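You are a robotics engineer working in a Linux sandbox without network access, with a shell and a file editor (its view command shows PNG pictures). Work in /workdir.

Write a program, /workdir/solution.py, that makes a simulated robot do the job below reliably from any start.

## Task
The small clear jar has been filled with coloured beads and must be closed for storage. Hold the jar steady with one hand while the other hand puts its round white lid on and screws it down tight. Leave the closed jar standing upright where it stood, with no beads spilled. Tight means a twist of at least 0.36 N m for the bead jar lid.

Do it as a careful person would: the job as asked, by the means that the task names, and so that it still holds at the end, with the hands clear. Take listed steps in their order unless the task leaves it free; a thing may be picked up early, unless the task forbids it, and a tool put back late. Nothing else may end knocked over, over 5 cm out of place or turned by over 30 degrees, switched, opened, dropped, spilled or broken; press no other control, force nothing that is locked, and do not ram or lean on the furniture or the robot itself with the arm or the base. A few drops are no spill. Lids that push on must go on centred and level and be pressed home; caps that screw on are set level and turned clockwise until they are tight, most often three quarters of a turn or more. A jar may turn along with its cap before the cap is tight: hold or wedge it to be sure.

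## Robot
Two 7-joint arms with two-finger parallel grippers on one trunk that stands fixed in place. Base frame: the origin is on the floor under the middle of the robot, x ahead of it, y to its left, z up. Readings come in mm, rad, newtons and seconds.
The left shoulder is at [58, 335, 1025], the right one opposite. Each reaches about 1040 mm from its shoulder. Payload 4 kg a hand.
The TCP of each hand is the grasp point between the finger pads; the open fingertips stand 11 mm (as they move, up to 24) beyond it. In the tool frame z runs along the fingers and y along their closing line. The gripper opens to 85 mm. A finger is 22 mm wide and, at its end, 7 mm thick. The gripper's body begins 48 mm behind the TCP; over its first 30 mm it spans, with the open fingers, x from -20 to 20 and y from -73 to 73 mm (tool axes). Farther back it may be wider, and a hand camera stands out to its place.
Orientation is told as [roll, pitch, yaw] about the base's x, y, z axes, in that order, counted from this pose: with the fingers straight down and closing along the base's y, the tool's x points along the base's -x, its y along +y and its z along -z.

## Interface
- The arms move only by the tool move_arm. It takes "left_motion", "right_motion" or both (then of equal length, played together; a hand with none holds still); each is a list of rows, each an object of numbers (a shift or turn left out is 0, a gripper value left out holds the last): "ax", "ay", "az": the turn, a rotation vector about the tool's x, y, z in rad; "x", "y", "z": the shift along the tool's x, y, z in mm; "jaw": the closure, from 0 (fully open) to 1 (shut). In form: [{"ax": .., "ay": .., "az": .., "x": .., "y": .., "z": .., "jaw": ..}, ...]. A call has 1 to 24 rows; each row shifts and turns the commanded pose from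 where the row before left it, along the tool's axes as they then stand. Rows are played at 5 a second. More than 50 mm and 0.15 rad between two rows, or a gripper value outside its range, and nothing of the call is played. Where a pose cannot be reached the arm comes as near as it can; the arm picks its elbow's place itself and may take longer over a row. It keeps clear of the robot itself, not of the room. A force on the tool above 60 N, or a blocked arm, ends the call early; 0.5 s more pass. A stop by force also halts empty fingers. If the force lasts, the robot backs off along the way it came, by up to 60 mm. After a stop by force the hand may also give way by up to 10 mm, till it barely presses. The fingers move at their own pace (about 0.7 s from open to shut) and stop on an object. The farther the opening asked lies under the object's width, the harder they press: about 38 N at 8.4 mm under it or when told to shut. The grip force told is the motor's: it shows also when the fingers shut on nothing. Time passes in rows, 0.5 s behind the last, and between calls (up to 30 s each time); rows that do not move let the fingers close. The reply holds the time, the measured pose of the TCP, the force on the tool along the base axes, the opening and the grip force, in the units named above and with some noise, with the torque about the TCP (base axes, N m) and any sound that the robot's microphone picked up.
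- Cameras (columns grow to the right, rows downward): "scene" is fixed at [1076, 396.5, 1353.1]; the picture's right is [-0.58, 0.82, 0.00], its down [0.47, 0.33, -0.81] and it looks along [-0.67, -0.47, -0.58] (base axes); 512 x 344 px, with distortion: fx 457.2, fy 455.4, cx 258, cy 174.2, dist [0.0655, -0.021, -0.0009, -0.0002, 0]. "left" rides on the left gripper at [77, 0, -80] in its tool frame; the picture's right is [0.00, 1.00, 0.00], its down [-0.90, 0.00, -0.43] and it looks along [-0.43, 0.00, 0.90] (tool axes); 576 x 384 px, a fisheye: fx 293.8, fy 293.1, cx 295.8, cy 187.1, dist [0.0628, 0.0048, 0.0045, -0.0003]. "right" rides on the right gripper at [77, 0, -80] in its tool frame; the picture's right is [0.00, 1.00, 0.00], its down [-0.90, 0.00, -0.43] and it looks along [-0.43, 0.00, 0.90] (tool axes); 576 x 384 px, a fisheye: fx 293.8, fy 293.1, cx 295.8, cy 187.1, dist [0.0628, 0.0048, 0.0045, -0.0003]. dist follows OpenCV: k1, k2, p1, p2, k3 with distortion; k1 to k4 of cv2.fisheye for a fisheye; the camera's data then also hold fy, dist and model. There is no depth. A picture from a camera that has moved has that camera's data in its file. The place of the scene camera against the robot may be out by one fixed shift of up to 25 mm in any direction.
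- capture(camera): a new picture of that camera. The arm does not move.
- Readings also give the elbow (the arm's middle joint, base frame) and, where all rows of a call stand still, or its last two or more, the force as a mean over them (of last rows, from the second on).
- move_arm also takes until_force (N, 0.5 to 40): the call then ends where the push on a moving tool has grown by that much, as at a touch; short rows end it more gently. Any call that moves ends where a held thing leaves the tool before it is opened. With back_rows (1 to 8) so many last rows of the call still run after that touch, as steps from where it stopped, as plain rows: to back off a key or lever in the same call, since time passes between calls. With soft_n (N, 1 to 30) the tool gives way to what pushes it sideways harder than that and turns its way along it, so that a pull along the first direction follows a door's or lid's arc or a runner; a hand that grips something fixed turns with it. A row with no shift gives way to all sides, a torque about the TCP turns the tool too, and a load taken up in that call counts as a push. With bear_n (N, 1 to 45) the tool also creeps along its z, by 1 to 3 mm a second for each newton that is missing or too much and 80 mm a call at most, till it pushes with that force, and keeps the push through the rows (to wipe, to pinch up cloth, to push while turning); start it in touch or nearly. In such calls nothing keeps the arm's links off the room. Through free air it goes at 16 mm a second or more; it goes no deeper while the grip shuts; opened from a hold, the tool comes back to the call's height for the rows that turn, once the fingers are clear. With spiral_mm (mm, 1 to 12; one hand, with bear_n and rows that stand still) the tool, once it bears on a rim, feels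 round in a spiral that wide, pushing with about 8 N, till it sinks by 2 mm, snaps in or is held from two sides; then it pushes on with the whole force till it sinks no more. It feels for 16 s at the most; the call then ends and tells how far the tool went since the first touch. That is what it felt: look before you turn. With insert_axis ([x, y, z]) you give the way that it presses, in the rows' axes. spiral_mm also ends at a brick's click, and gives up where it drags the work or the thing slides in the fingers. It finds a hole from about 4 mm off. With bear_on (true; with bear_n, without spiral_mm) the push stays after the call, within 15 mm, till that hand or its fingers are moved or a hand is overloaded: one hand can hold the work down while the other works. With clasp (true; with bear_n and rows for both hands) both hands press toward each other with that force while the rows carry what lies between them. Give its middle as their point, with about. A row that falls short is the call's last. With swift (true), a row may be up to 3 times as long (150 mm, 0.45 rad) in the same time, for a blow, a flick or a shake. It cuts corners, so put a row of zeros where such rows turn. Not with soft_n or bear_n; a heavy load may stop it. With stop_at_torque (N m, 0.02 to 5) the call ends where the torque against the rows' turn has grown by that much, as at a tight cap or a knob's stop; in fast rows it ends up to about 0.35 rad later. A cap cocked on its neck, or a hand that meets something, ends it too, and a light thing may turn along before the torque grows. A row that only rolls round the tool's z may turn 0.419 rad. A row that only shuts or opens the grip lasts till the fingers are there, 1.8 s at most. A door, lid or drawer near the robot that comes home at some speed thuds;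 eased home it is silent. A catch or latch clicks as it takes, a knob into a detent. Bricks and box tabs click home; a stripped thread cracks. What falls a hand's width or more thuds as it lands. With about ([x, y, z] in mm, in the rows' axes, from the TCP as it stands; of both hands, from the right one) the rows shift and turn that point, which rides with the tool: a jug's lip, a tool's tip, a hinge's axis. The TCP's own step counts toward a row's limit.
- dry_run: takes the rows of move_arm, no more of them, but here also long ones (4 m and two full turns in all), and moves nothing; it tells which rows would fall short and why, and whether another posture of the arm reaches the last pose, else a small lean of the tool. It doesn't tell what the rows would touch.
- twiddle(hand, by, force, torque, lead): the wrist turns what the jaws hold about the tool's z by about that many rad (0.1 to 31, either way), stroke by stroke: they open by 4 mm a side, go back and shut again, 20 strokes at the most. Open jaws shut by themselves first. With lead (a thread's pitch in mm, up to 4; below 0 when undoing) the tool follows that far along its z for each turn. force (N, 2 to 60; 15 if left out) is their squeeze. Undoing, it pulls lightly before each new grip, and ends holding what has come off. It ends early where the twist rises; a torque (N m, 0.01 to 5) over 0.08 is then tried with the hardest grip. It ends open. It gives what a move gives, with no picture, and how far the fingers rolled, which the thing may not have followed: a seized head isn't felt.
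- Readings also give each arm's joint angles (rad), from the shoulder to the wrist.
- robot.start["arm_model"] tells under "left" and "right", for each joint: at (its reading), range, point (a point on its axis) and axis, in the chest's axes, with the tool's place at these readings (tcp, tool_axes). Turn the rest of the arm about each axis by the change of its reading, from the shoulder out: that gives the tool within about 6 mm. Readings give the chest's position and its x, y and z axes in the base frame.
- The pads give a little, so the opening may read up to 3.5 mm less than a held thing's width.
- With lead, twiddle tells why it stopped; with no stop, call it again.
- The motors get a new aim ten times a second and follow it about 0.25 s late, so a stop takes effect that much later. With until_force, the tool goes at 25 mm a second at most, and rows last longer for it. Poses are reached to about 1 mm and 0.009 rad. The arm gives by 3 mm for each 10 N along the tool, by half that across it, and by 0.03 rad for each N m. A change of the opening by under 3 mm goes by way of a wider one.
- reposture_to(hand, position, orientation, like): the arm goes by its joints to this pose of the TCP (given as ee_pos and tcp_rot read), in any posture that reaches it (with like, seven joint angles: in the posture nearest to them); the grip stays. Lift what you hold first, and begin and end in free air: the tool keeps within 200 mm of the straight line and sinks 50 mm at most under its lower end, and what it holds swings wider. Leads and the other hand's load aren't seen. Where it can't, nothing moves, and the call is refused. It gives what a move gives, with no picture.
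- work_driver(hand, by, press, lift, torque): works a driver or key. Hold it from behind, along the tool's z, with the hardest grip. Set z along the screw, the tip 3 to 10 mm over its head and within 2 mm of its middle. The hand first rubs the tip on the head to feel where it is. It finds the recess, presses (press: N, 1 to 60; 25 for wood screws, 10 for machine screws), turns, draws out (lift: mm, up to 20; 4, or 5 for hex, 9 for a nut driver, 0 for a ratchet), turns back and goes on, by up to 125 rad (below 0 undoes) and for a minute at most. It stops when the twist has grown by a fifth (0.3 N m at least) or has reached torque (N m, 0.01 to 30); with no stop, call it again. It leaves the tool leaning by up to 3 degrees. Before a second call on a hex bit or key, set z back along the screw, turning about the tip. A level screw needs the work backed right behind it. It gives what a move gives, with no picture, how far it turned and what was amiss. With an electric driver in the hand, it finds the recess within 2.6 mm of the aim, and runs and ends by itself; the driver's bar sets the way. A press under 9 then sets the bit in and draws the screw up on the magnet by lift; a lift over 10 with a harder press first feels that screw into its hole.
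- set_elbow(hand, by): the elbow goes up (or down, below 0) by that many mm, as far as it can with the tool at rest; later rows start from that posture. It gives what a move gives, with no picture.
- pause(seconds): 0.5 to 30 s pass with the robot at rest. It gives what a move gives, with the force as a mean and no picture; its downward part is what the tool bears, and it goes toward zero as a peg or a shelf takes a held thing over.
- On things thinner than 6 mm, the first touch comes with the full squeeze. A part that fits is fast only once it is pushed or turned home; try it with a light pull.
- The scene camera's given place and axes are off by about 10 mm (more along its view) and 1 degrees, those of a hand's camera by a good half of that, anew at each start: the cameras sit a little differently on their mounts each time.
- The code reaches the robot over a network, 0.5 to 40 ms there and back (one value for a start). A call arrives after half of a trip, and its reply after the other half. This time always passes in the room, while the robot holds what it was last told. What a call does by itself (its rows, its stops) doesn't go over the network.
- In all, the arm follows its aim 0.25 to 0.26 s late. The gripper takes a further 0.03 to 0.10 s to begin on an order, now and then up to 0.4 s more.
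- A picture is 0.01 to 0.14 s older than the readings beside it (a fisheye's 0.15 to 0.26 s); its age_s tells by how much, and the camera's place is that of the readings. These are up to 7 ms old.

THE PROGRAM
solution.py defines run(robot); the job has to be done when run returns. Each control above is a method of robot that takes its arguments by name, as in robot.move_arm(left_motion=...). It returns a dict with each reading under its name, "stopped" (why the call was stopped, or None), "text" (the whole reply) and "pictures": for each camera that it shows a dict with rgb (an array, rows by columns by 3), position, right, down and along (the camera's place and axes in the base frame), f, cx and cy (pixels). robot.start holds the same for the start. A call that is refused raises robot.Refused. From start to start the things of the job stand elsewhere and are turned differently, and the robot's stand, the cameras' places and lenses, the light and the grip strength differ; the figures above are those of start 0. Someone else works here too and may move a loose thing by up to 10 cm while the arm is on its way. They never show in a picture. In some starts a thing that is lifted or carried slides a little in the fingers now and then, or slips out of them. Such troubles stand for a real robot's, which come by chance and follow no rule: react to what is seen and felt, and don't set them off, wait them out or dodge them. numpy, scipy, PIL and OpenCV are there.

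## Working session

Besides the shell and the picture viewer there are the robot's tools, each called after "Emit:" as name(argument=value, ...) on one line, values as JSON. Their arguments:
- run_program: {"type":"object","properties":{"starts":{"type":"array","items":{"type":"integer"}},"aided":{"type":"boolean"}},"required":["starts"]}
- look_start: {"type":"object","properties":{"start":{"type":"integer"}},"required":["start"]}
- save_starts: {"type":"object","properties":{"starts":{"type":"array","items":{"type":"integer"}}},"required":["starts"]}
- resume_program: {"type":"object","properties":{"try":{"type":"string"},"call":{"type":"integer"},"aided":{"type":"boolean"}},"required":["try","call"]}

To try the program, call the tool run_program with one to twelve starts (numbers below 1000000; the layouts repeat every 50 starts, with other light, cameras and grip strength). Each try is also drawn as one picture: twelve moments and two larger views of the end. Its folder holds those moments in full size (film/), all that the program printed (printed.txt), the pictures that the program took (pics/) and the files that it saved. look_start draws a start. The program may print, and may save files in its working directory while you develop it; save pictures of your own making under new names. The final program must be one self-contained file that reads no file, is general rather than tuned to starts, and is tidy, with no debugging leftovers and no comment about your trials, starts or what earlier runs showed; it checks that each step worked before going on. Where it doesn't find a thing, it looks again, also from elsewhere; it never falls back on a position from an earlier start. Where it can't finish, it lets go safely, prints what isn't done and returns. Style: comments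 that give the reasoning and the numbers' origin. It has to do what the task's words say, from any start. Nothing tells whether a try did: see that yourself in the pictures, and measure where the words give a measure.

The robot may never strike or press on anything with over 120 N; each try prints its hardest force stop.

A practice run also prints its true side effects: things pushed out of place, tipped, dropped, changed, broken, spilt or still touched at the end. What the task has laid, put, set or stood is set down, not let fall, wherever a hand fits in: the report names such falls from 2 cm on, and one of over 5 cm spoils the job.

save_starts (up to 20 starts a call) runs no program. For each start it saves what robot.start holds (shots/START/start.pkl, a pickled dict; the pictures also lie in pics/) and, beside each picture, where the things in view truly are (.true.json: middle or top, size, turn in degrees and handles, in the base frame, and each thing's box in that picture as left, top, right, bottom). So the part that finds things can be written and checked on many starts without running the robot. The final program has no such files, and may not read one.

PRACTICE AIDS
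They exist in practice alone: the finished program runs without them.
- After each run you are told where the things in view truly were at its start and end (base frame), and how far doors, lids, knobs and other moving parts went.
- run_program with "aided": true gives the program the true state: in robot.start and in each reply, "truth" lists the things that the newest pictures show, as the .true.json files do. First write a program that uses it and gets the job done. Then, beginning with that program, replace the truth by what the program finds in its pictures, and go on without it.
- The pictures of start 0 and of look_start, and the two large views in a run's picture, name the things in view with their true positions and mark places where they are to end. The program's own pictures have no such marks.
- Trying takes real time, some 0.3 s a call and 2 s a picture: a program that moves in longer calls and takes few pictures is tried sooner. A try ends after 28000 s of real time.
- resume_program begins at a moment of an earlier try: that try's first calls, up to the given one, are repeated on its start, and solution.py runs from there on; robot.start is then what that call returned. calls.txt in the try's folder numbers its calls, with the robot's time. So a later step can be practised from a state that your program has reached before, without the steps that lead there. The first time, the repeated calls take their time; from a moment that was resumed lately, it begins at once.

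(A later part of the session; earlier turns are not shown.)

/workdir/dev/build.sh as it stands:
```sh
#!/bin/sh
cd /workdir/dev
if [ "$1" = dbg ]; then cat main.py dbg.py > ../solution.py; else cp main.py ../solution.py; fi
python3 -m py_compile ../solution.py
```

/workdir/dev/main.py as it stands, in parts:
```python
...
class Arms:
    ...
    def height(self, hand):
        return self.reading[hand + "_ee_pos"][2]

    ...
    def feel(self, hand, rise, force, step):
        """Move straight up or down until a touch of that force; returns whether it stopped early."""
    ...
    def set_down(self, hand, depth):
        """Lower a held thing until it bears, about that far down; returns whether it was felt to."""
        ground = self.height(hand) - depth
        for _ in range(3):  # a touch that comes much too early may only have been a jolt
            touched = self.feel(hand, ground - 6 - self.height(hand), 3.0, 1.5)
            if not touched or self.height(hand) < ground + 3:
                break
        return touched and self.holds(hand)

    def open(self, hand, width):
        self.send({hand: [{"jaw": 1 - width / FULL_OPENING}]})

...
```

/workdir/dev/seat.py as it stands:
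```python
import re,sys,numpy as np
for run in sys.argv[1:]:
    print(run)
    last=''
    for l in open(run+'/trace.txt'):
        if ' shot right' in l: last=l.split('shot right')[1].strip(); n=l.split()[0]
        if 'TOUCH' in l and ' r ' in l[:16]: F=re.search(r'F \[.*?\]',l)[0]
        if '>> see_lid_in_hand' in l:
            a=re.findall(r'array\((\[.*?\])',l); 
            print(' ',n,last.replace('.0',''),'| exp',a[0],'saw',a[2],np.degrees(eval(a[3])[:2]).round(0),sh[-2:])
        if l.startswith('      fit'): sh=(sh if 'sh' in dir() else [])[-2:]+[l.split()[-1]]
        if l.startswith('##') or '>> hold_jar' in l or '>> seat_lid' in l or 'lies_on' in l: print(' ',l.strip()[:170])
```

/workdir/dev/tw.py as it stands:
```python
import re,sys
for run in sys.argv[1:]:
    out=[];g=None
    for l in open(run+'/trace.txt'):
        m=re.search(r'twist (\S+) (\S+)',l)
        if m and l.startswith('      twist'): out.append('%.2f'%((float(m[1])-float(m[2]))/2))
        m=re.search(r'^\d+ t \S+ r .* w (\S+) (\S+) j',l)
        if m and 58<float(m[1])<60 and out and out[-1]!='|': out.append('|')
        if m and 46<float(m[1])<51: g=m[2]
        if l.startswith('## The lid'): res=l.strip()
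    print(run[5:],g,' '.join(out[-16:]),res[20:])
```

Emit:
run_program(starts=[109,110,111,112,113,114,115,116,117,118,119,120], aided=true)

```text
start 109: the program ran to its end; ended at 241 s after 158 calls; force stops 0; side effects: none; picture: runs/023_start109/film.png
truly, at the start (base frame, mm): bead jar middle [889.0, -139.0, 828.0], turned -119.0 degrees
truly, at the end (base frame, mm): bead jar middle [883.0, -132.0, 828.0], turned -129.0 degrees; bead jar lid middle [883.0, -132.0, 854.0], turned 22.0 degrees
truly, parts that move: stamping press lid turns from 0 (shut) to 181 (open) degrees: 181 at the start, 181 to 181 on the way, 181 at the end
The lid is tight: 0.60 N m after 273 degrees.
Done: the closed jar stands in its place.
calls 158 t 241.0

start 110: the program ran to its end; ended at 235 s after 155 calls; force stops 0; side effects: none; picture: runs/023_start110/film.png
truly, at the start (base frame, mm): bead jar middle [922.0, 149.0, 828.0], turned 150.0 degrees
truly, at the end (base frame, mm): bead jar middle [922.0, 149.0, 828.0], turned 150.0 degrees; bead jar lid middle [922.0, 149.0, 854.0], turned 26.0 degrees
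truly, parts that move: stamping press lid turns from 0 (shut) to 181 (open) degrees: 181 at the start, 181 to 181 on the way, 181 at the end
The lid is tight: 0.60 N m after 267 degrees.
Done: the closed jar stands in its place.
calls 155 t 234.7

start 111: the program ran to its end; ended at 257 s after 176 calls; force stops 0; side effects: none; picture: runs/023_start111/film.png
truly, at the start (base frame, mm): bead jar middle [744.0, -168.0, 828.0], turned 136.0 degrees
truly, at the end (base frame, mm): bead jar middle [744.0, -168.0, 828.0], turned 135.0 degrees; bead jar lid middle [744.0, -168.0, 854.0], turned 32.0 degrees; grey ink pad lid middle [929.0, -122.0, 820.0], turned 2.0 degrees
truly, parts that move: stamping press lid turns from 0 (shut) to 181 (open) degrees: 181 at the start, 181 to 181 on the way, 181 at the end
The lid is tight: 0.59 N m after 267 degrees.
Done: the closed jar stands in its place.
calls 176 t 256.7

start 112: the program ran to its end; ended at 195 s after 140 calls; force stops 0; side effects: none; picture: runs/023_start112/film.png
truly, at the start (base frame, mm): bead jar middle [682.0, 92.0, 828.0], turned -84.0 degrees
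truly, at the end (base frame, mm): bead jar middle [680.0, 93.0, 828.0], turned -91.0 degrees; bead jar lid middle [680.0, 93.0, 854.0], turned 27.0 degrees; grey ink pad lid middle [929.0, -122.0, 820.0], turned 2.0 degrees; grey ink pad middle [929.0, -122.0, 814.0], turned 2.0 degrees
truly, parts that move: stamping press lid turns from 0 (shut) to 181 (open) degrees: 181 at the start, 181 to 181 on the way, 181 at the end
The lid is tight: 0.62 N m after 271 degrees.
Done: the closed jar stands in its place.
calls 140 t 194.6

start 113: the program ran to its end; ended at 237 s after 155 calls; force stops 0; side effects: none; picture: runs/023_start113/film.png
truly, at the start (base frame, mm): bead jar middle [798.0, -119.0, 828.0], turned -86.0 degrees
truly, at the end (base frame, mm): bead jar middle [800.0, -117.0, 828.0], turned -85.0 degrees; bead jar lid middle [800.0, -117.0, 854.0], turned 33.0 degrees
truly, parts that move: stamping press lid turns from 0 (shut) to 181 (open) degrees: 181 at the start, 181 to 181 on the way, 181 at the end
The lid is tight: 0.60 N m after 266 degrees.
Done: the closed jar stands in its place.
calls 155 t 237.5

start 114: the program ran to its end; ended at 239 s after 159 calls; force stops 0; side effects: none; picture: runs/023_start114/film.png
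truly, at the start (base frame, mm): bead jar middle [849.0, 76.0, 828.0], turned -157.0 degrees
truly, at the end (base frame, mm): bead jar middle [849.0, 77.0, 828.0], turned -158.0 degrees; bead jar lid middle [849.0, 77.0, 854.0], turned 23.0 degrees
truly, parts that move: stamping press lid turns from 0 (shut) to 181 (open) degrees: 181 at the start, 181 to 181 on the way, 181 at the end
The lid is tight: 0.61 N m after 269 degrees.
Done: the closed jar stands in its place.
calls 159 t 238.8

start 115: the program ran to its end; ended at 332 s after 235 calls; force stops 0; side effects: none; picture: runs/023_start115/film.png
truly, at the start (base frame, mm): bead jar middle [870.0, 44.0, 828.0], turned -71.0 degrees
truly, at the end (base frame, mm): bead jar middle [872.0, 44.0, 828.0], turned -83.0 degrees; bead jar lid middle [872.0, 44.0, 854.0], turned 28.0 degrees
truly, parts that move: stamping press lid turns from 0 (shut) to 181 (open) degrees: 181 at the start, 181 to 181 on the way, 181 at the end
Setback: a move was stopped: stopped in row 6 (right hand): the held thing left the tool; the commanded pose is now the measured one
The lid is tight: 0.58 N m after 277 degrees.
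Done: the closed jar stands in its place.
calls 235 t 332.1

start 116: the program ran to its end; ended at 181 s after 119 calls; force stops 0; side effects: none; picture: runs/023_start116/film.png
truly, at the start (base frame, mm): bead jar middle [792.0, 135.0, 828.0], turned -104.0 degrees; bead jar lid middle [770.0, -40.0, 805.0], turned -90.0 degrees
truly, at the end (base frame, mm): bead jar middle [793.0, 136.0, 828.0], turned -107.0 degrees; bead jar lid middle [793.0, 136.0, 854.0], turned 25.0 degrees; cleaning cloth middle [805.0, -674.0, 803.0], its own corners [[696.0, -577.0, 803.0], [705.0, -772.0, 803.0], [901.0, -764.0, 806.0], [893.0, -570.0, 803.0]], 100% lying open
truly, parts that move: stamping press lid turns from 0 (shut) to 181 (open) degrees: 181 at the start, 181 to 181 on the way, 181 at the end
The lid is tight: 0.58 N m after 266 degrees.
Done: the closed jar stands in its place.
calls 119 t 181.0

start 117: the program ran to its end; ended at 240 s after 160 calls; force stops 0; side effects: none; picture: runs/023_start117/film.png
truly, at the start (base frame, mm): bead jar middle [858.0, 208.0, 828.0], turned 37.0 degrees
truly, at the end (base frame, mm): bead jar middle [859.0, 206.0, 828.0], turned 26.0 degrees; bead jar lid middle [859.0, 206.0, 854.0], turned 17.0 degrees
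truly, parts that move: stamping press lid turns from 0 (shut) to 181 (open) degrees: 181 at the start, 181 to 181 on the way, 181 at the end
The lid is tight: 0.48 N m after 273 degrees.
Done: the closed jar stands in its place.
calls 160 t 239.6

start 118: the program ran to its end; ended at 258 s after 176 calls; force stops 0; side effects: none; picture: runs/023_start118/film.png
truly, at the start (base frame, mm): bead jar middle [893.0, 142.0, 828.0], turned 137.0 degrees
truly, at the end (base frame, mm): bead jar middle [894.0, 141.0, 828.0], turned 127.0 degrees; bead jar lid middle [894.0, 141.0, 854.0], turned 21.0 degrees
truly, parts that move: stamping press lid turns from 0 (shut) to 181 (open) degrees: 181 at the start, 181 to 181 on the way, 181 at the end
The lid is tight: 0.50 N m after 270 degrees.
Done: the closed jar stands in its place.
calls 176 t 258.1

start 119: the program ran to its end; ended at 281 s after 199 calls; force stops 0; side effects: none; picture: runs/023_start119/film.png
truly, at the start (base frame, mm): bead jar middle [899.0, 218.0, 828.0], turned -4.0 degrees
truly, at the end (base frame, mm): bead jar middle [901.0, 216.0, 828.0], turned -14.0 degrees; bead jar lid middle [901.0, 216.0, 854.0], turned 18.0 degrees
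truly, parts that move: stamping press lid turns from 0 (shut) to 181 (open) degrees: 181 at the start, 181 to 181 on the way, 181 at the end
The lid is tight: 0.52 N m after 274 degrees.
Done: the closed jar stands in its place.
calls 199 t 280.5

start 120: the program ran to its end; ended at 236 s after 160 calls; force stops 0; side effects: none; picture: runs/023_start120/film.png
truly, at the start (base frame, mm): bead jar middle [689.0, -107.0, 828.0], turned -162.0 degrees
truly, at the end (base frame, mm): bead jar middle [690.0, -106.0, 828.0], turned -175.0 degrees; bead jar lid middle [690.0, -106.0, 854.0], turned 23.0 degrees; grey ink pad lid middle [929.0, -122.0, 820.0], turned 2.0 degrees; grey ink pad middle [929.0, -122.0, 814.0], turned 2.0 degrees
truly, parts that move: stamping press lid turns from 0 (shut) to 181 (open) degrees: 181 at the start, 181 to 181 on the way, 181 at the end
The lid is tight: 0.54 N m after 277 degrees.
Done: the closed jar stands in its place.
calls 160 t 236.3
```

```bash
cd /workdir && for d in runs/022_* runs/023_*; do echo -n "${d##*t} $(grep -c 'feel<seat_lid' $d/trace.txt); "; done; echo; grep -E "shot|>> (see|find|carry|work)|TOUCH" runs/023_start109/trace.txt | grep -v "lid'\]\|in_hand" | sed -n '13,24p;$p' | cut -c1-170;  grep -E "shot|>> (see|find|carry|work)|TOUCH" runs/023_start109/trace.txt | tail -14 | cut -c1-170; python3 dev/seat.py runs/023_start119 | cut -c1-190; python3 dev/tw.py runs/023_start11[789]
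```

```text
100 2; 101 8; 102 1; 103 1; 104 5; 105 1; 106 1; 107 1; 108 1; 77 3; 78 1; 79 3; 109 1; 110 1; 111 5; 112 5; 113 1; 114 1; 115 9; 116 1; 117 1; 118 5; 119 8; 120 1; 
22 shot left jar[889.0, -139.0, 828.0] y-119.0 t0 lid[820.0, -140.0, 805.0] y-90.0 t0
   >> see ['jar'] -> (np.float32(0.1490384), array([ 880.5 , -136.  ,  800.57])) 0.1s
23 shot right jar[889.0, -139.0, 828.0] y-119.0 t0 lid[820.0, -140.0, 805.0] y-90.0 t0
   >> see ['jar'] -> (np.float32(2.2976117), array([ 894.41, -139.74,  800.57])) 0.5s
   >> find [] -> (array([ 894.41, -139.74,  800.57]), array([ 821.08, -137.56,  800.57])) 0.8s
   >> work_spot [array([ 894.41, -139.74,  800.57]), array([ 821.08, -137.56,  800.57])] -> [800.    20.   800.57] 0.1s
27 shot left jar[889.0, -139.0, 828.0] y-119.0 t0 lid[820.0, -140.0, 805.0] y-90.0 t0
   >> see ['jar', array([ 894.41, -139.74,  800.57])] -> (np.float32(3.8937142), array([ 889.04, -138.5 ,  800.57])) 0.1s
33 t 56.7 l 18 p [792.4, 24.8, 836.0] F [0.2, 1.0, 0.8] T [-0.03, -0.02, 0.02] w 46.5 29.3 j [ 0.8  0.9  0.3 -0.9] stopped in row 16 (left hand): TOUCH 
   >> carry [array([ 894.41, -139.74,  800.57]), array([800.  ,  20.  , 800.57]), array([ 821.08, -137.56,  800.57])] -> None 0.2s
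40 shot left jar[801.0, 20.0, 828.0] y-119.0 t0 lid[820.0, -140.0, 805.0] y-90.0 t0
   >> see ['jar'] -> (np.float32(1.9597335), array([800.91,  16.65, 800.57])) 0.3s
   >> find [] -> (array([ 884.69, -129.35,  800.57]), None) 0.3s
137 shot right jar[799.0, 21.0, 828.0] y-127.0 t0 lid[799.0, 21.0, 854.0] y23.0 t0
   >> see ['jar'] -> (np.float32(1.4445904), array([799.88,  23.13, 800.57])) 0.1s
   >> find [] -> (array([797.76,  21.67, 800.57]), None) 0.3s
141 shot left jar[799.0, 21.0, 828.0] y-127.0 t0 lid[799.0, 21.0, 854.0] y23.0 t0
   >> see ['jar', array([797.76,  21.67, 800.57])] -> (np.float32(1.5640508), array([798.18,  21.93, 800.57])) 0.1s
147 t 225.1 l 11 p [881.4, -133.9, 842.6] F [-0.3, 0.5, 2.0] T [-0.02, -0.04, 0.01] w 45.2 29.8 j [ 0.6  0.1 -0.6  0.4] stopped in row 4 (left hand): TOUCH 
148 t 226.4 l 11 p [881.5, -133.8, 842.5] F [0.2, 2.1, 0.7] T [-0.03, -0.03, 0.03] w 45.2 29.5 j [ 0.6  0.1 -0.6  0.4] stopped in row 4 (left hand): TOUCH 
149 t 227.7 l 11 p [881.5, -133.9, 842.5] F [0.7, -0.3, 2.2] T [0.0, -0.04, 0.0] w 45.2 29.6 j [ 0.6  0.1 -0.6  0.4] stopped in row 4 (left hand): TOUCH 
   >> carry [array([797.76,  21.67, 800.57]), array([ 889.04, -138.5 ,  800.57])] -> None 0.2s
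156 shot left jar[883.0, -132.0, 828.0] y-129.0 t0 lid[883.0, -132.0, 854.0] y22.0 t0
   >> see ['jar'] -> (np.float32(1.0795684), array([ 879.3 , -133.63,  800.57])) 0.1s
157 shot right jar[883.0, -132.0, 828.0] y-129.0 t0 lid[883.0, -132.0, 854.0] y22.0 t0
   >> see ['jar'] -> (np.float32(1.470828), array([ 884.69, -129.35,  800.57])) 0.1s
   >> find [] -> (array([ 884.69, -129.35,  800.57]), None) 0.3s
runs/023_start119
  >> hold_jar [array([782.72, 162.01, 800.11]), np.float64(-80.0), np.float64(68.0)] -> [779.98 158.58 800.11] 0.3s
  65 jar[778, 159, 828] y-4 t0 lid[777, 157, 870] y-72 t0 | exp [779.98, 158.58, 877.11] saw [777.62, 158.31, 875.89] [1. 1.] ['0.97', '1.0']
  69 jar[778, 159, 828] y-4 t0 lid[779, 158, 861] y-72 t0 | exp [779.81, 159.52, 867.29] saw [779.86, 159.54, 867.32] [1. 1.] ['0.96', '0.97']
  74 jar[778, 159, 828] y-4 t0 lid[779, 157, 861] y-72 t0 | exp [779.69, 158.23, 867.32] saw [779.68, 158.21, 867.23] [1. 1.] ['1.0', '0.93']
  79 jar[778, 159, 828] y-4 t0 lid[780, 157, 861] y-72 t0 | exp [780.48, 157.91, 867.23] saw [780.5 , 157.92, 867.17] [1. 1.] ['0.96', '0.99']
  84 jar[778, 159, 828] y-4 t0 lid[781, 158, 861] y-72 t0 | exp [781.38, 159.14, 867.27] saw [781.34, 159.12, 867.34] [1. 1.] ['0.92', '1.0']
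  89 jar[778, 159, 828] y-4 t0 lid[778, 158, 861] y-72 t0 | exp [778.77, 159.12, 867.35] saw [778.69, 159.11, 867.59] [1. 1.] ['1.0', '0.97']
  94 jar[778, 159, 828] y-4 t0 lid[778, 156, 861] y-72 t0 | exp [778.73, 157.18, 867.53] saw [778.68, 157.16, 867.72] [1. 1.] ['1.0', '1.0']
  99 jar[779, 159, 828] y-4 t0 lid[780, 156, 861] y-72 t0 | exp [780.97, 156.63, 867.71] saw [781.11, 156.65, 867.26] [1. 1.] ['0.94', '1.0']
  104 jar[779, 160, 828] y-4 t0 lid[779, 160, 857] y-72 t0 | exp [779.31, 160.65, 862.46] saw [779.24, 160.57, 862.55] [1. 0.] ['1.0', '0.96']
  >> seat_lid [array([779.98, 158.58, 800.11]), array([779.98, 158.58, 877.11])] -> [779.24 160.57 800.11] 1.5s
  ## The lid is tight: 0.52 N m after 274 degrees.
  ## Done: the closed jar stands in its place.
  ## calls 199 t 280.5
023_start117 31.2 0.04 | 0.04 0.06 0.08 0.04 0.04 | 0.17 0.33 0.44 0.48 0.47 0.45 0.38 0.33  0.48 N m after 273 degrees.
023_start118 39.8 0.02 0.04 | 0.03 0.06 -0.02 -0.01 0.07 | 0.24 0.33 0.42 0.50 0.44 0.34 0.48  0.50 N m after 270 degrees.
023_start119 20.8 | 0.04 0.05 0.03 0.04 0.04 | 0.18 0.35 0.41 0.41 0.50 0.52 0.45 0.46 0.39  0.52 N m after 274 degrees.
```

```bash
cd /workdir && sed -n '/^141 shot/,/^152 /p' runs/023_start109/trace.txt | cut -c1-210; sed -n '/^27 shot/,/^35 /p' runs/023_start109/trace.txt | grep -v err | cut -c1-170; ls runs/023_start109/film
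```

```text
141 shot left jar[799.0, 21.0, 828.0] y-127.0 t0 lid[799.0, 21.0, 854.0] y23.0 t0
      fit [798.18  21.93 860.07] [0. 0.] 1.0
   >> see ['jar', array([797.76,  21.67, 800.57])] -> (np.float32(1.5640508), array([798.18,  21.93, 800.57])) 0.1s
142 t 213.6 l 2 p [790.7, 25.9, 899.7] F [-0.9, -0.2, 0.3] T [-0.01, 0.01, 0.01] w 70.1 0.1 j [ 0.4 -0.1 -0.1  0.1]  
        err l go<take [ 1.46  0.72 -0.96] [ 0.75 -0.66  5.33]
143 t 217.1 l 15 p [789.8, 26.8, 834.9] F [0.7, 0.0, -1.2] T [0.0, 0.01, 0.0] w 70.1 0.0 j [ 0.4 -0.1 -0.1  0.1]  
        err l feel<take [ 0.56  1.62 -0.76] [ 0.75 -0.66  5.33]
144 t 218.9 l 2 p [789.8, 26.7, 835.3] F [-0.7, 1.0, 0.0] T [0.0, 0.01, 0.0] w 46.0 29.8 j [ 0.4 -0.1 -0.1  0.1]  
        err l shut<take [ 0.56  1.52 -0.36] [ 0.46 -0.55  4.38]
145 t 220.3 l 4 p [790.3, 26.8, 843.7] F [-0.1, 0.3, -0.6] T [0.05, 0.02, 0.02] w 46.0 29.6 j [ 0.4 -0.1 -0.1  0.1]  
        err l go<carry [1.06 1.62 0.04] [ 0.46 -0.55  4.38]
146 t 223.7 l 14 p [880.9, -134.1, 842.6] F [0.7, -0.1, 0.2] T [-0.05, -0.02, 0.02] w 45.2 29.8 j [ 0.6  0.1 -0.6  0.4]  
        err l go<carry [ 0.79  1.15 -1.06] [-1.38 -2.01  3.57]
147 t 225.1 l 11 p [881.4, -133.9, 842.6] F [-0.3, 0.5, 2.0] T [-0.02, -0.04, 0.01] w 45.2 29.8 j [ 0.6  0.1 -0.6  0.4] stopped in row 4 (left hand): TOUCH 
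        err l feel<set_down [ 1.29  1.35 12.94] [-0.46 -1.28  3.47]
148 t 226.4 l 11 p [881.5, -133.8, 842.5] F [0.2, 2.1, 0.7] T [-0.03, -0.03, 0.03] w 45.2 29.5 j [ 0.6  0.1 -0.6  0.4] stopped in row 4 (left hand): TOUCH 
        err l feel<set_down [ 0.62  0.64 13.9 ] [ 0.11 -1.49  3.38]
149 t 227.7 l 11 p [881.5, -133.9, 842.5] F [0.7, -0.3, 2.2] T [0.0, -0.04, 0.0] w 45.2 29.6 j [ 0.6  0.1 -0.6  0.4] stopped in row 4 (left hand): TOUCH 
        err l feel<set_down [ 0.25  0.16 13.9 ] [ 0.11 -1.49  3.38]
150 t 229.0 l 2 p [881.0, -133.9, 842.2] F [-0.7, -0.5, 0.6] T [0.02, -0.02, 0.0] w 65.9 0.0 j [ 0.6  0.1 -0.6  0.4]  
        err l open<release [-0.4   0.06 -0.3 ] [-0.46 -1.28  3.47]
151 t 230.6 l 5 p [881.9, -134.1, 913.1] F [0.0, 0.3, 0.1] T [0.0, -0.01, 0.0] w 65.9 0.0 j [ 0.7  0.2 -0.7  0.4]  
        err l go<release [ 0.5  -0.14  0.23] [-0.46 -1.28  3.47]
152 t 234.4 l 16 p [637.9, 359.9, 1061.8] F [0.2, 0.2, -1.0] T [0.0, 0.0, 0.03] w 65.9 0.1 j [ 0.2  0.3 -0.5  0.5]  
27 shot left jar[889.0, -139.0, 828.0] y-119.0 t0 lid[820.0, -140.0, 805.0] y-90.0 t0
   >> see ['jar', array([ 894.41, -139.74,  800.57])] -> (np.float32(3.8937142), array([ 889.04, -138.5 ,  800.57])) 0.1s
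28 t 43.1 l 2 p [881.6, -131.3, 901.4] F [-0.6, 0.0, -0.1] T [0.01, 0.04, 0.0] w 70.5 0.1 j [ 0.8  0.8  0.5 -1.1]  
29 t 46.6 l 15 p [881.1, -132.7, 835.9] F [1.0, 0.3, 0.2] T [-0.01, -0.05, 0.0] w 70.5 0.1 j [ 0.8  0.8  0.3 -1.1]  
30 t 47.9 l 2 p [880.9, -132.9, 835.9] F [0.4, 0.5, 0.2] T [0.0, 0.01, -0.03] w 46.5 29.8 j [ 0.8  0.8  0.3 -1.1]  
31 t 49.6 l 6 p [880.5, -131.9, 855.1] F [1.1, 0.0, 0.3] T [0.01, 0.03, -0.01] w 46.5 29.5 j [ 0.8  0.8  0.3 -1.1]  
32 t 52.9 l 14 p [791.6, 25.2, 854.9] F [0.0, 0.4, -0.6] T [0.0, 0.05, 0.01] w 46.5 29.8 j [ 0.8  0.9  0.3 -1. ]  
33 t 56.7 l 18 p [792.4, 24.8, 836.0] F [0.2, 1.0, 0.8] T [-0.03, -0.02, 0.02] w 46.5 29.3 j [ 0.8  0.9  0.3 -0.9] stopped in row 16 (left hand): TOUCH 
34 t 58.0 l 2 p [792.4, 24.8, 835.9] F [-0.3, -0.4, -0.2] T [0.0, -0.03, 0.0] w 66.0 0.0 j [ 0.8  0.9  0.3 -0.9]  
35 t 59.5 l 5 p [792.7, 25.4, 913.0] F [-0.2, -0.3, 0.2] T [0.01, -0.02, 0.02] w 66.0 0.1 j [ 0.8  0.9  0.4 -1. ]  
00_0s.png
01_21s.png
02_34s.png
03_53s.png
04_71s.png
05_92s.png
06_107s.png
07_127s.png
08_152s.png
09_179s.png
10_209s.png
11_241s.png
```

View /workdir/runs/023_start109/film.png

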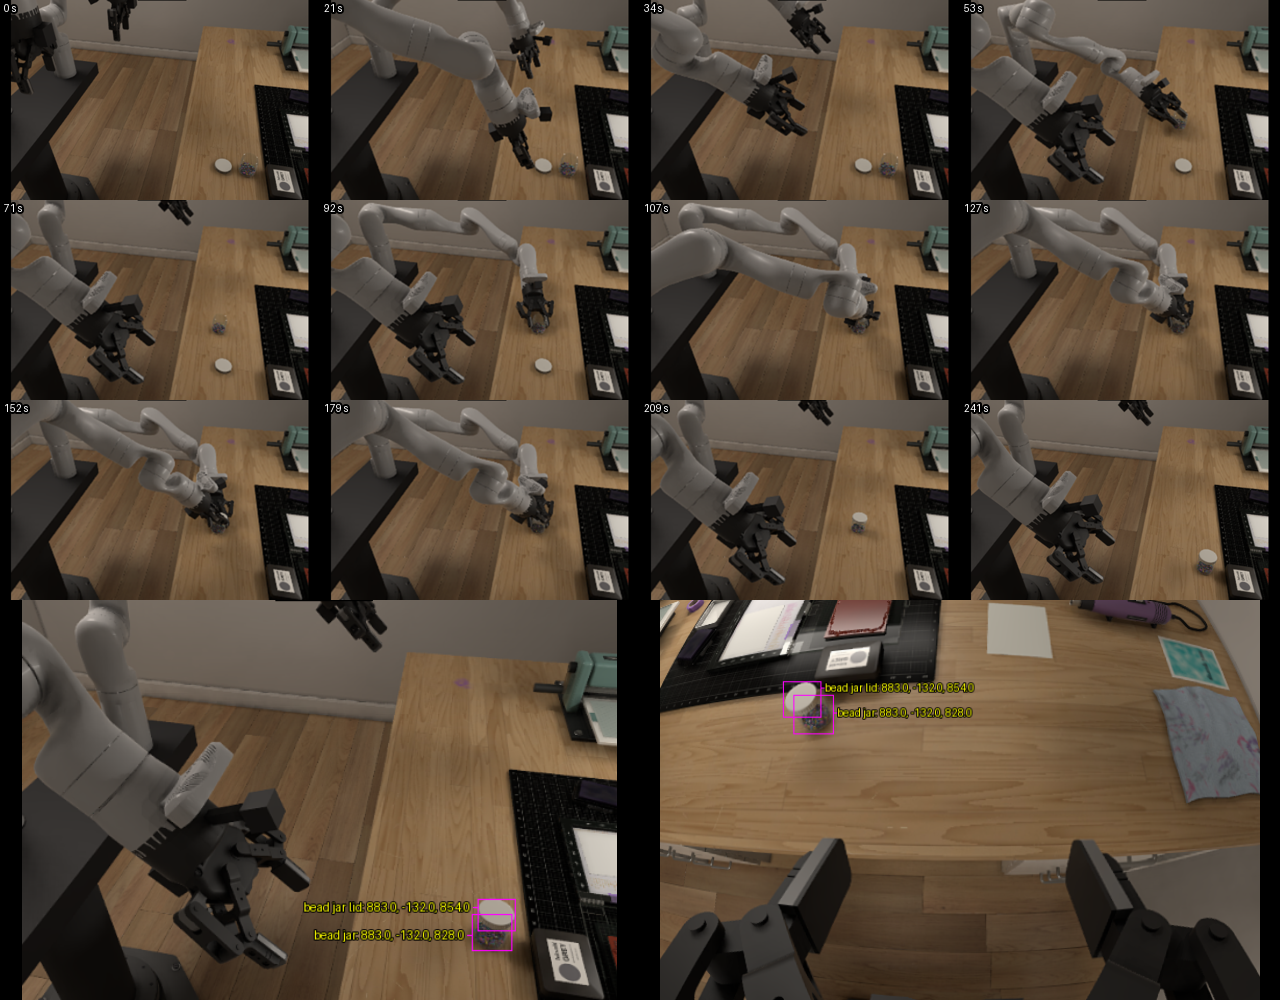

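```bash
cd /workdir && python3 - <<'E'
s=open('dev/main.py').read()
def rep(a,b):
    global s
    assert s.count(a)==1,(s.count(a),a)
    s=s.replace(a,b)
rep('''        for _ in range(3):  # a touch that comes much too early may only have been a jolt
            touched = self.feel(hand, ground - 6 - self.height(hand), 3.0, 1.5)
''','''        # A touch that comes much too early may be a jolt, or the edge of a jar that has swung in the fingers.
        for force in (3.0, 7.0, 11.0):  # the last is enough to swing it back
            touched = self.feel(hand, ground - 6 - self.height(hand), force, 1.5)
''')
open('dev/main.py','w').write(s)
E
sh dev/build.sh dbg; f=runs/023_start115/trace.txt; grep -B8 -m1 "left the tool" $f | grep -v "  err \|  fit" | cut -c1-150 | tail -4;  grep -A60 -m1 "left the tool" $f | grep -m1 "shot" | cut -c1-150; python3 dev/seat.py runs/023_start115 | cut -c1-190 | tail -14
```

```text
58 t 101.3 r 15 p [813.9, -145.0, 824.6] F [0.8, -0.5, -0.2] T [0.02, -0.01, 0.0] w 62.0 0.0 j [ 0.2  0.4  1.7 -1.4]  
59 t 102.4 r 2 p [813.9, -145.0, 824.7] F [0.0, 0.6, 0.1] T [0.0, 0.01, 0.02] w 49.4 24.5 j [ 0.2  0.4  1.7 -1.4]  
60 shot right jar[799.0, 42.0, 828.0] y-71.0 t0 lid[819.0, -139.0, 806.0] y-90.0 t0
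61 t 104.9 r 6 p [813.7, -144.5, 890.2] F [0.2, 0.1, 0.4] T [-0.01, 0.02, -0.01] w 0.0 17.0 j [ 0.2  0.5  1.8 -1.5] stopped in row 6 (right hand): the
74 shot right jar[800.0, 42.0, 828.0] y-71.0 t0 lid[825.0, -146.0, 805.0] y-75.0 t0
  99 jar[799, 42, 828] y-71 t0 lid[799, 43, 871] y-58 t0 | exp [799.29,  40.96, 877.08] saw [798.85,  43.87, 875.39] [0. 1.] ['0.94', '0.96']
  103 jar[799, 42, 828] y-71 t0 lid[799, 41, 861] y-58 t0 | exp [799.04,  41.88, 866.2 ] saw [799.02,  41.85, 866.18] [-0.  1.] ['0.94', '0.96']
  108 jar[799, 42, 828] y-71 t0 lid[799, 39, 862] y-58 t0 | exp [798.73,  40.42, 866.16] saw [798.7 ,  40.38, 866.28] [0. 1.] ['0.93', '0.99']
  113 jar[799, 42, 828] y-71 t0 lid[800, 40, 862] y-58 t0 | exp [799.9 ,  40.88, 866.28] saw [799.9 ,  40.89, 865.93] [-1.  0.] ['0.94', '0.99']
  118 jar[799, 42, 828] y-71 t0 lid[800, 38, 862] y-58 t0 | exp [799.8 ,  38.59, 866.03] saw [799.78,  38.61, 866.23] [-0.  1.] ['0.93', '0.97']
  123 jar[799, 42, 828] y-71 t0 lid[801, 41, 862] y-58 t0 | exp [800.99,  42.3 , 866.13] saw [801.08,  42.29, 866.11] [-0.  1.] ['0.93', '1.0']
  128 jar[799, 42, 828] y-71 t0 lid[798, 41, 861] y-58 t0 | exp [797.78,  41.42, 866.23] saw [797.67,  41.37, 866.45] [-0.  1.] ['0.94', '1.0']
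  133 jar[799, 42, 828] y-71 t0 lid[801, 39, 862] y-58 t0 | exp [801.66,  40.04, 866.43] saw [801.76,  40.12, 866.09] [0. 1.] ['0.9', '1.0']
  138 jar[799, 42, 828] y-71 t0 lid[797, 38, 861] y-58 t0 | exp [797.46,  39.42, 866.09] saw [797.35,  39.34, 866.32] [-0.  0.] ['0.92', '1.0']
  143 jar[799, 42, 828] y-71 t0 lid[799, 42, 857] y-58 t0 | exp [799.25,  42.94, 861.52] saw [799.32,  42.91, 861.36] [-0. -1.] ['0.93', '1.0']
  >> seat_lid [array([799.29,  40.96, 800.08]), array([799.29,  40.96, 877.08])] -> [799.32  42.91 800.08] 1.7s
  ## The lid is tight: 0.58 N m after 277 degrees.
  ## Done: the closed jar stands in its place.
  ## calls 235 t 332.1
```

Emit:
run_program(starts=[109,121,122,123,124,125,126,127,128,129,150,151], aided=true)

```text
start 109: the program ran to its end; ended at 257 s after 170 calls; force stops 0; side effects: none; picture: runs/024_start109/film.png
truly, at the start (base frame, mm): bead jar middle [889.0, -139.0, 828.0], turned -119.0 degrees
truly, at the end (base frame, mm): bead jar middle [890.0, -141.0, 828.0], turned -125.0 degrees; bead jar lid middle [890.0, -141.0, 854.0], turned 30.0 degrees
truly, parts that move: stamping press lid turns from 0 (shut) to 181 (open) degrees: 181 at the start, 181 to 181 on the way, 181 at the end
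Setback: the jar was not felt to land
The lid is tight: 0.58 N m after 273 degrees.
Setback: the jar was not felt to land
Done: the closed jar stands in its place.
calls 170 t 256.6

start 121: the program ran to its end; ended at 249 s after 158 calls; force stops 0; side effects: none; picture: runs/024_start121/film.png
truly, at the start (base frame, mm): bead jar middle [940.0, -67.0, 828.0], turned 60.0 degrees
truly, at the end (base frame, mm): bead jar middle [942.0, -67.0, 828.0], turned 54.0 degrees
truly, parts that move: stamping press lid turns from 0 (shut) to 181 (open) degrees: 181 at the start, 181 to 181 on the way, 181 at the end
The lid is tight: 0.51 N m after 270 degrees.
Done: the closed jar stands in its place.
calls 158 t 249.2

start 122: the program ran to its end; ended at 344 s after 278 calls; force stops 0; side effects: none; picture: runs/024_start122/film.png
truly, at the start (base frame, mm): bead jar middle [783.0, -184.0, 828.0], turned 96.0 degrees
truly, at the end (base frame, mm): bead jar middle [785.0, -183.0, 828.0], turned 74.0 degrees; bead jar lid middle [785.0, -183.0, 854.0], turned 8.0 degrees
truly, parts that move: stamping press lid turns from 0 (shut) to 181 (open) degrees: 181 at the start, 181 to 181 on the way, 181 at the end
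The lid is tight: 0.53 N m after 288 degrees.
Done: the closed jar stands in its place.
calls 278 t 344.1

start 123: the program ran to its end; ended at 183 s after 120 calls; force stops 0; side effects: none; picture: runs/024_start123/film.png
truly, at the start (base frame, mm): bead jar middle [778.0, 76.0, 828.0], turned 82.0 degrees
truly, at the end (base frame, mm): bead jar middle [779.0, 79.0, 828.0], turned 74.0 degrees; bead jar lid middle [779.0, 79.0, 854.0], turned 19.0 degrees
truly, parts that move: stamping press lid turns from 0 (shut) to 181 (open) degrees: 181 at the start, 181 to 181 on the way, 181 at the end
The lid is tight: 0.57 N m after 272 degrees.
Done: the closed jar stands in its place.
calls 120 t 182.7

start 124: the program ran to its end; ended at 236 s after 156 calls; force stops 0; side effects: none; picture: runs/024_start124/film.png
truly, at the start (base frame, mm): bead jar middle [915.0, 52.0, 828.0], turned 2.0 degrees
truly, at the end (base frame, mm): bead jar middle [916.0, 54.0, 828.0], turned -4.0 degrees
truly, parts that move: stamping press lid turns from 0 (shut) to 181 (open) degrees: 181 at the start, 181 to 181 on the way, 181 at the end
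The lid is tight: 0.58 N m after 272 degrees.
Done: the closed jar stands in its place.
calls 156 t 235.8

start 125: the program ran to its end; ended at 268 s after 177 calls; force stops 0; side effects: none; picture: runs/024_start125/film.png
truly, at the start (base frame, mm): bead jar middle [706.0, 268.0, 828.0], turned 41.0 degrees
truly, at the end (base frame, mm): bead jar middle [708.0, 266.0, 828.0], turned 33.0 degrees; bead jar lid middle [708.0, 266.0, 854.0], turned 23.0 degrees
truly, parts that move: stamping press lid turns from 0 (shut) to 181 (open) degrees: 181 at the start, 181 to 181 on the way, 181 at the end
The lid is tight: 0.52 N m after 270 degrees.
Done: the closed jar stands in its place.
calls 177 t 267.7

start 126: the program ran to its end; ended at 275 s after 195 calls; force stops 0; side effects: none; picture: runs/024_start126/film.png
truly, at the start (base frame, mm): bead jar middle [792.0, 214.0, 828.0], turned -112.0 degrees; bead jar lid middle [820.0, -40.0, 805.0], turned -90.0 degrees
truly, at the end (base frame, mm): bead jar middle [793.0, 213.0, 828.0], turned -113.0 degrees; bead jar lid middle [793.0, 213.0, 854.0], turned 31.0 degrees
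truly, parts that move: stamping press lid turns from 0 (shut) to 181 (open) degrees: 181 at the start, 181 to 181 on the way, 181 at the end
The lid is tight: 0.60 N m after 266 degrees.
Done: the closed jar stands in its place.
calls 195 t 275.4

start 127: the program ran to its end; ended at 184 s after 128 calls; force stops 0; side effects: none; picture: runs/024_start127/film.png
truly, at the start (base frame, mm): bead jar middle [738.0, 110.0, 828.0], turned 36.0 degrees; bead jar lid middle [770.0, -90.0, 805.0], turned -90.0 degrees
truly, at the end (base frame, mm): bead jar middle [738.0, 110.0, 828.0], turned 37.0 degrees; bead jar lid middle [738.0, 110.0, 854.0], turned 35.0 degrees; grey ink pad lid middle [929.0, -122.0, 820.0], turned 2.0 degrees; grey ink pad middle [929.0, -122.0, 814.0], turned 2.0 degrees
truly, parts that move: stamping press lid turns from 0 (shut) to 181 (open) degrees: 181 at the start, 181 to 181 on the way, 181 at the end
The lid is tight: 0.59 N m after 264 degrees.
Done: the closed jar stands in its place.
calls 128 t 183.6

start 128: the program ran to its end; ended at 200 s after 139 calls; force stops 0; side effects: none; picture: runs/024_start128/film.png
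truly, at the start (base frame, mm): bead jar middle [753.0, 197.0, 828.0], turned -155.0 degrees
truly, at the end (base frame, mm): bead jar middle [753.0, 197.0, 828.0], turned -156.0 degrees; bead jar lid middle [753.0, 197.0, 854.0], turned 26.0 degrees
truly, parts that move: stamping press lid turns from 0 (shut) to 181 (open) degrees: 181 at the start, 181 to 181 on the way, 181 at the end
The lid is tight: 0.58 N m after 266 degrees.
Done: the closed jar stands in its place.
calls 139 t 200.3

start 129: the program ran to its end; ended at 246 s after 162 calls; force stops 0; side effects: none; picture: runs/024_start129/film.png
truly, at the start (base frame, mm): bead jar middle [875.0, 66.0, 828.0], turned -159.0 degrees
truly, at the end (base frame, mm): bead jar middle [874.0, 68.0, 828.0], turned -158.0 degrees; bead jar lid middle [874.0, 68.0, 854.0], turned -7.0 degrees
truly, parts that move: stamping press lid turns from 0 (shut) to 181 (open) degrees: 181 at the start, 181 to 181 on the way, 181 at the end
The lid is tight: 0.57 N m after 304 degrees.
Done: the closed jar stands in its place.
calls 162 t 246.3

start 150: the program ran to its end; ended at 186 s after 124 calls; force stops 0; side effects: none; picture: runs/024_start150/film.png
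truly, at the start (base frame, mm): bead jar middle [734.0, 176.0, 828.0], turned 58.0 degrees; bead jar lid middle [770.0, -90.0, 805.0], turned -90.0 degrees
truly, at the end (base frame, mm): bead jar middle [735.0, 176.0, 828.0], turned 58.0 degrees; bead jar lid middle [735.0, 176.0, 854.0], turned 27.0 degrees; grey ink pad lid middle [929.0, -122.0, 820.0], turned 2.0 degrees; grey ink pad middle [929.0, -122.0, 814.0], turned 2.0 degrees
truly, parts that move: stamping press lid turns from 0 (shut) to 181 (open) degrees: 181 at the start, 181 to 181 on the way, 181 at the end
The lid is tight: 0.61 N m after 265 degrees.
Done: the closed jar stands in its place.
calls 124 t 185.8

start 151: the program ran to its end; ended at 238 s after 159 calls; force stops 0; side effects: none; picture: runs/024_start151/film.png
truly, at the start (base frame, mm): bead jar middle [904.0, 147.0, 828.0], turned -30.0 degrees
truly, at the end (base frame, mm): bead jar middle [905.0, 147.0, 828.0], turned -30.0 degrees; bead jar lid middle [905.0, 147.0, 854.0], turned 28.0 degrees
truly, parts that move: stamping press lid turns from 0 (shut) to 181 (open) degrees: 181 at the start, 181 to 181 on the way, 181 at the end
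The lid is tight: 0.56 N m after 263 degrees.
Done: the closed jar stands in its place.
calls 159 t 237.8
```

```bash
cd /workdir; grep -B9 -A6 "^## Setback" runs/024_start109/trace.txt | grep -v "  err " | cut -c1-190; python3 dev/tw.py runs/024_start12[269]
```

```text
32 t 53.7 l 14 p [790.9, 24.8, 843.7] F [-0.1, 0.9, -1.2] T [0.02, 0.0, -0.01] w 46.5 29.2 j [ 0.8  0.9  0.3 -1. ]  
33 t 55.6 l 11 p [791.8, 24.9, 838.9] F [-0.1, -0.1, 1.0] T [0.03, 0.01, -0.01] w 46.5 28.1 j [ 0.8  0.9  0.3 -1. ] stopped in row 7 (left hand): TOUCH 
34 t 57.5 l 8 p [791.6, 24.8, 838.8] F [-0.6, -0.4, 1.1] T [0.01, 0.02, 0.02] w 46.5 28.8 j [ 0.8  0.9  0.3 -0.9] stopped in row 7 (left hand): TOUCH 
35 t 59.6 l 8 p [792.5, 24.4, 838.4] F [-2.0, 2.3, 10.6] T [0.18, -0.11, 0.03] w 46.5 28.9 j [ 0.8  0.9  0.3 -0.9]  
## Setback: the jar was not felt to land
36 t 60.7 r 2 p [638.5, -359.2, 1060.6] F [0.2, -0.2, 0.4] T [-0.01, 0.0, -0.03] w 66.3 0.0 j [ 0.7  0.9  2.2 -2.2]  
37 t 61.6 r 2 p [640.0, -360.4, 1060.3] F [-0.4, -0.3, -0.3] T [-0.01, 0.01, 0.0] w 66.3 0.0 j [ 0.6  0.9  2.2 -2.2]  
38 t 62.7 r 2 p [640.6, -360.1, 1059.4] F [0.3, -0.2, 0.2] T [-0.02, 0.0, 0.01] w 85.3 0.1 j [ 0.6  0.9  2.2 -2.2]  
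--
153 t 232.3 l 14 p [880.0, -137.8, 841.4] F [0.8, -0.5, -0.7] T [0.05, -0.02, 0.02] w 45.0 28.0 j [ 0.6  0.1 -0.6  0.4]  
154 t 234.0 l 11 p [880.8, -136.3, 838.8] F [0.2, -0.1, 0.5] T [-0.03, -0.1, -0.01] w 45.0 28.2 j [ 0.6  0.1 -0.6  0.4] stopped in row 6 (left hand): TOUCH 
155 t 236.1 l 9 p [880.8, -136.7, 838.6] F [-0.1, 0.5, 1.9] T [-0.02, -0.04, -0.02] w 45.0 28.1 j [ 0.6  0.1 -0.6  0.4] stopped in row 8 (left hand): TOUCH 
156 t 238.4 l 9 p [881.0, -137.3, 838.6] F [-2.3, 0.5, 8.2] T [-0.03, -0.16, 0.0] w 45.0 28.2 j [ 0.6  0.1 -0.6  0.4]  
## Setback: the jar was not felt to land
157 t 239.6 r 2 p [640.4, -360.8, 1061.3] F [0.0, -0.4, 0.1] T [-0.01, 0.02, -0.01] w 66.5 0.0 j [-0.2 -0.2 -0.1  0.2]  
158 t 240.5 r 2 p [639.0, -359.9, 1060.1] F [-0.4, -1.2, -0.5] T [0.01, 0.01, 0.01] w 66.5 0.1 j [-0.2 -0.2 -0.1  0.2]  
159 t 241.7 r 2 p [639.4, -359.6, 1059.7] F [0.3, 0.1, -0.6] T [0.02, 0.0, 0.0] w 85.2 0.1 j [-0.2 -0.2 -0.1  0.2]  
024_start122 21.9 0.03 0.05 0.03 | 0.18 0.35 0.40 0.33 0.33 0.46 0.51 0.53 0.54 0.52 | 0.49  0.53 N m after 288 degrees.
024_start126 29.4 0.02 0.04 0.04 | 0.06 0.03 0.06 0.07 0.06 | 0.18 0.34 0.46 0.52 0.55 0.60  0.60 N m after 266 degrees.
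024_start129 29.5 0.07 0.04 0.01 0.05 | 0.04 0.04 0.04 0.05 0.07 | 0.13 0.36 0.47 0.48 0.57  0.57 N m after 304 degrees.
```

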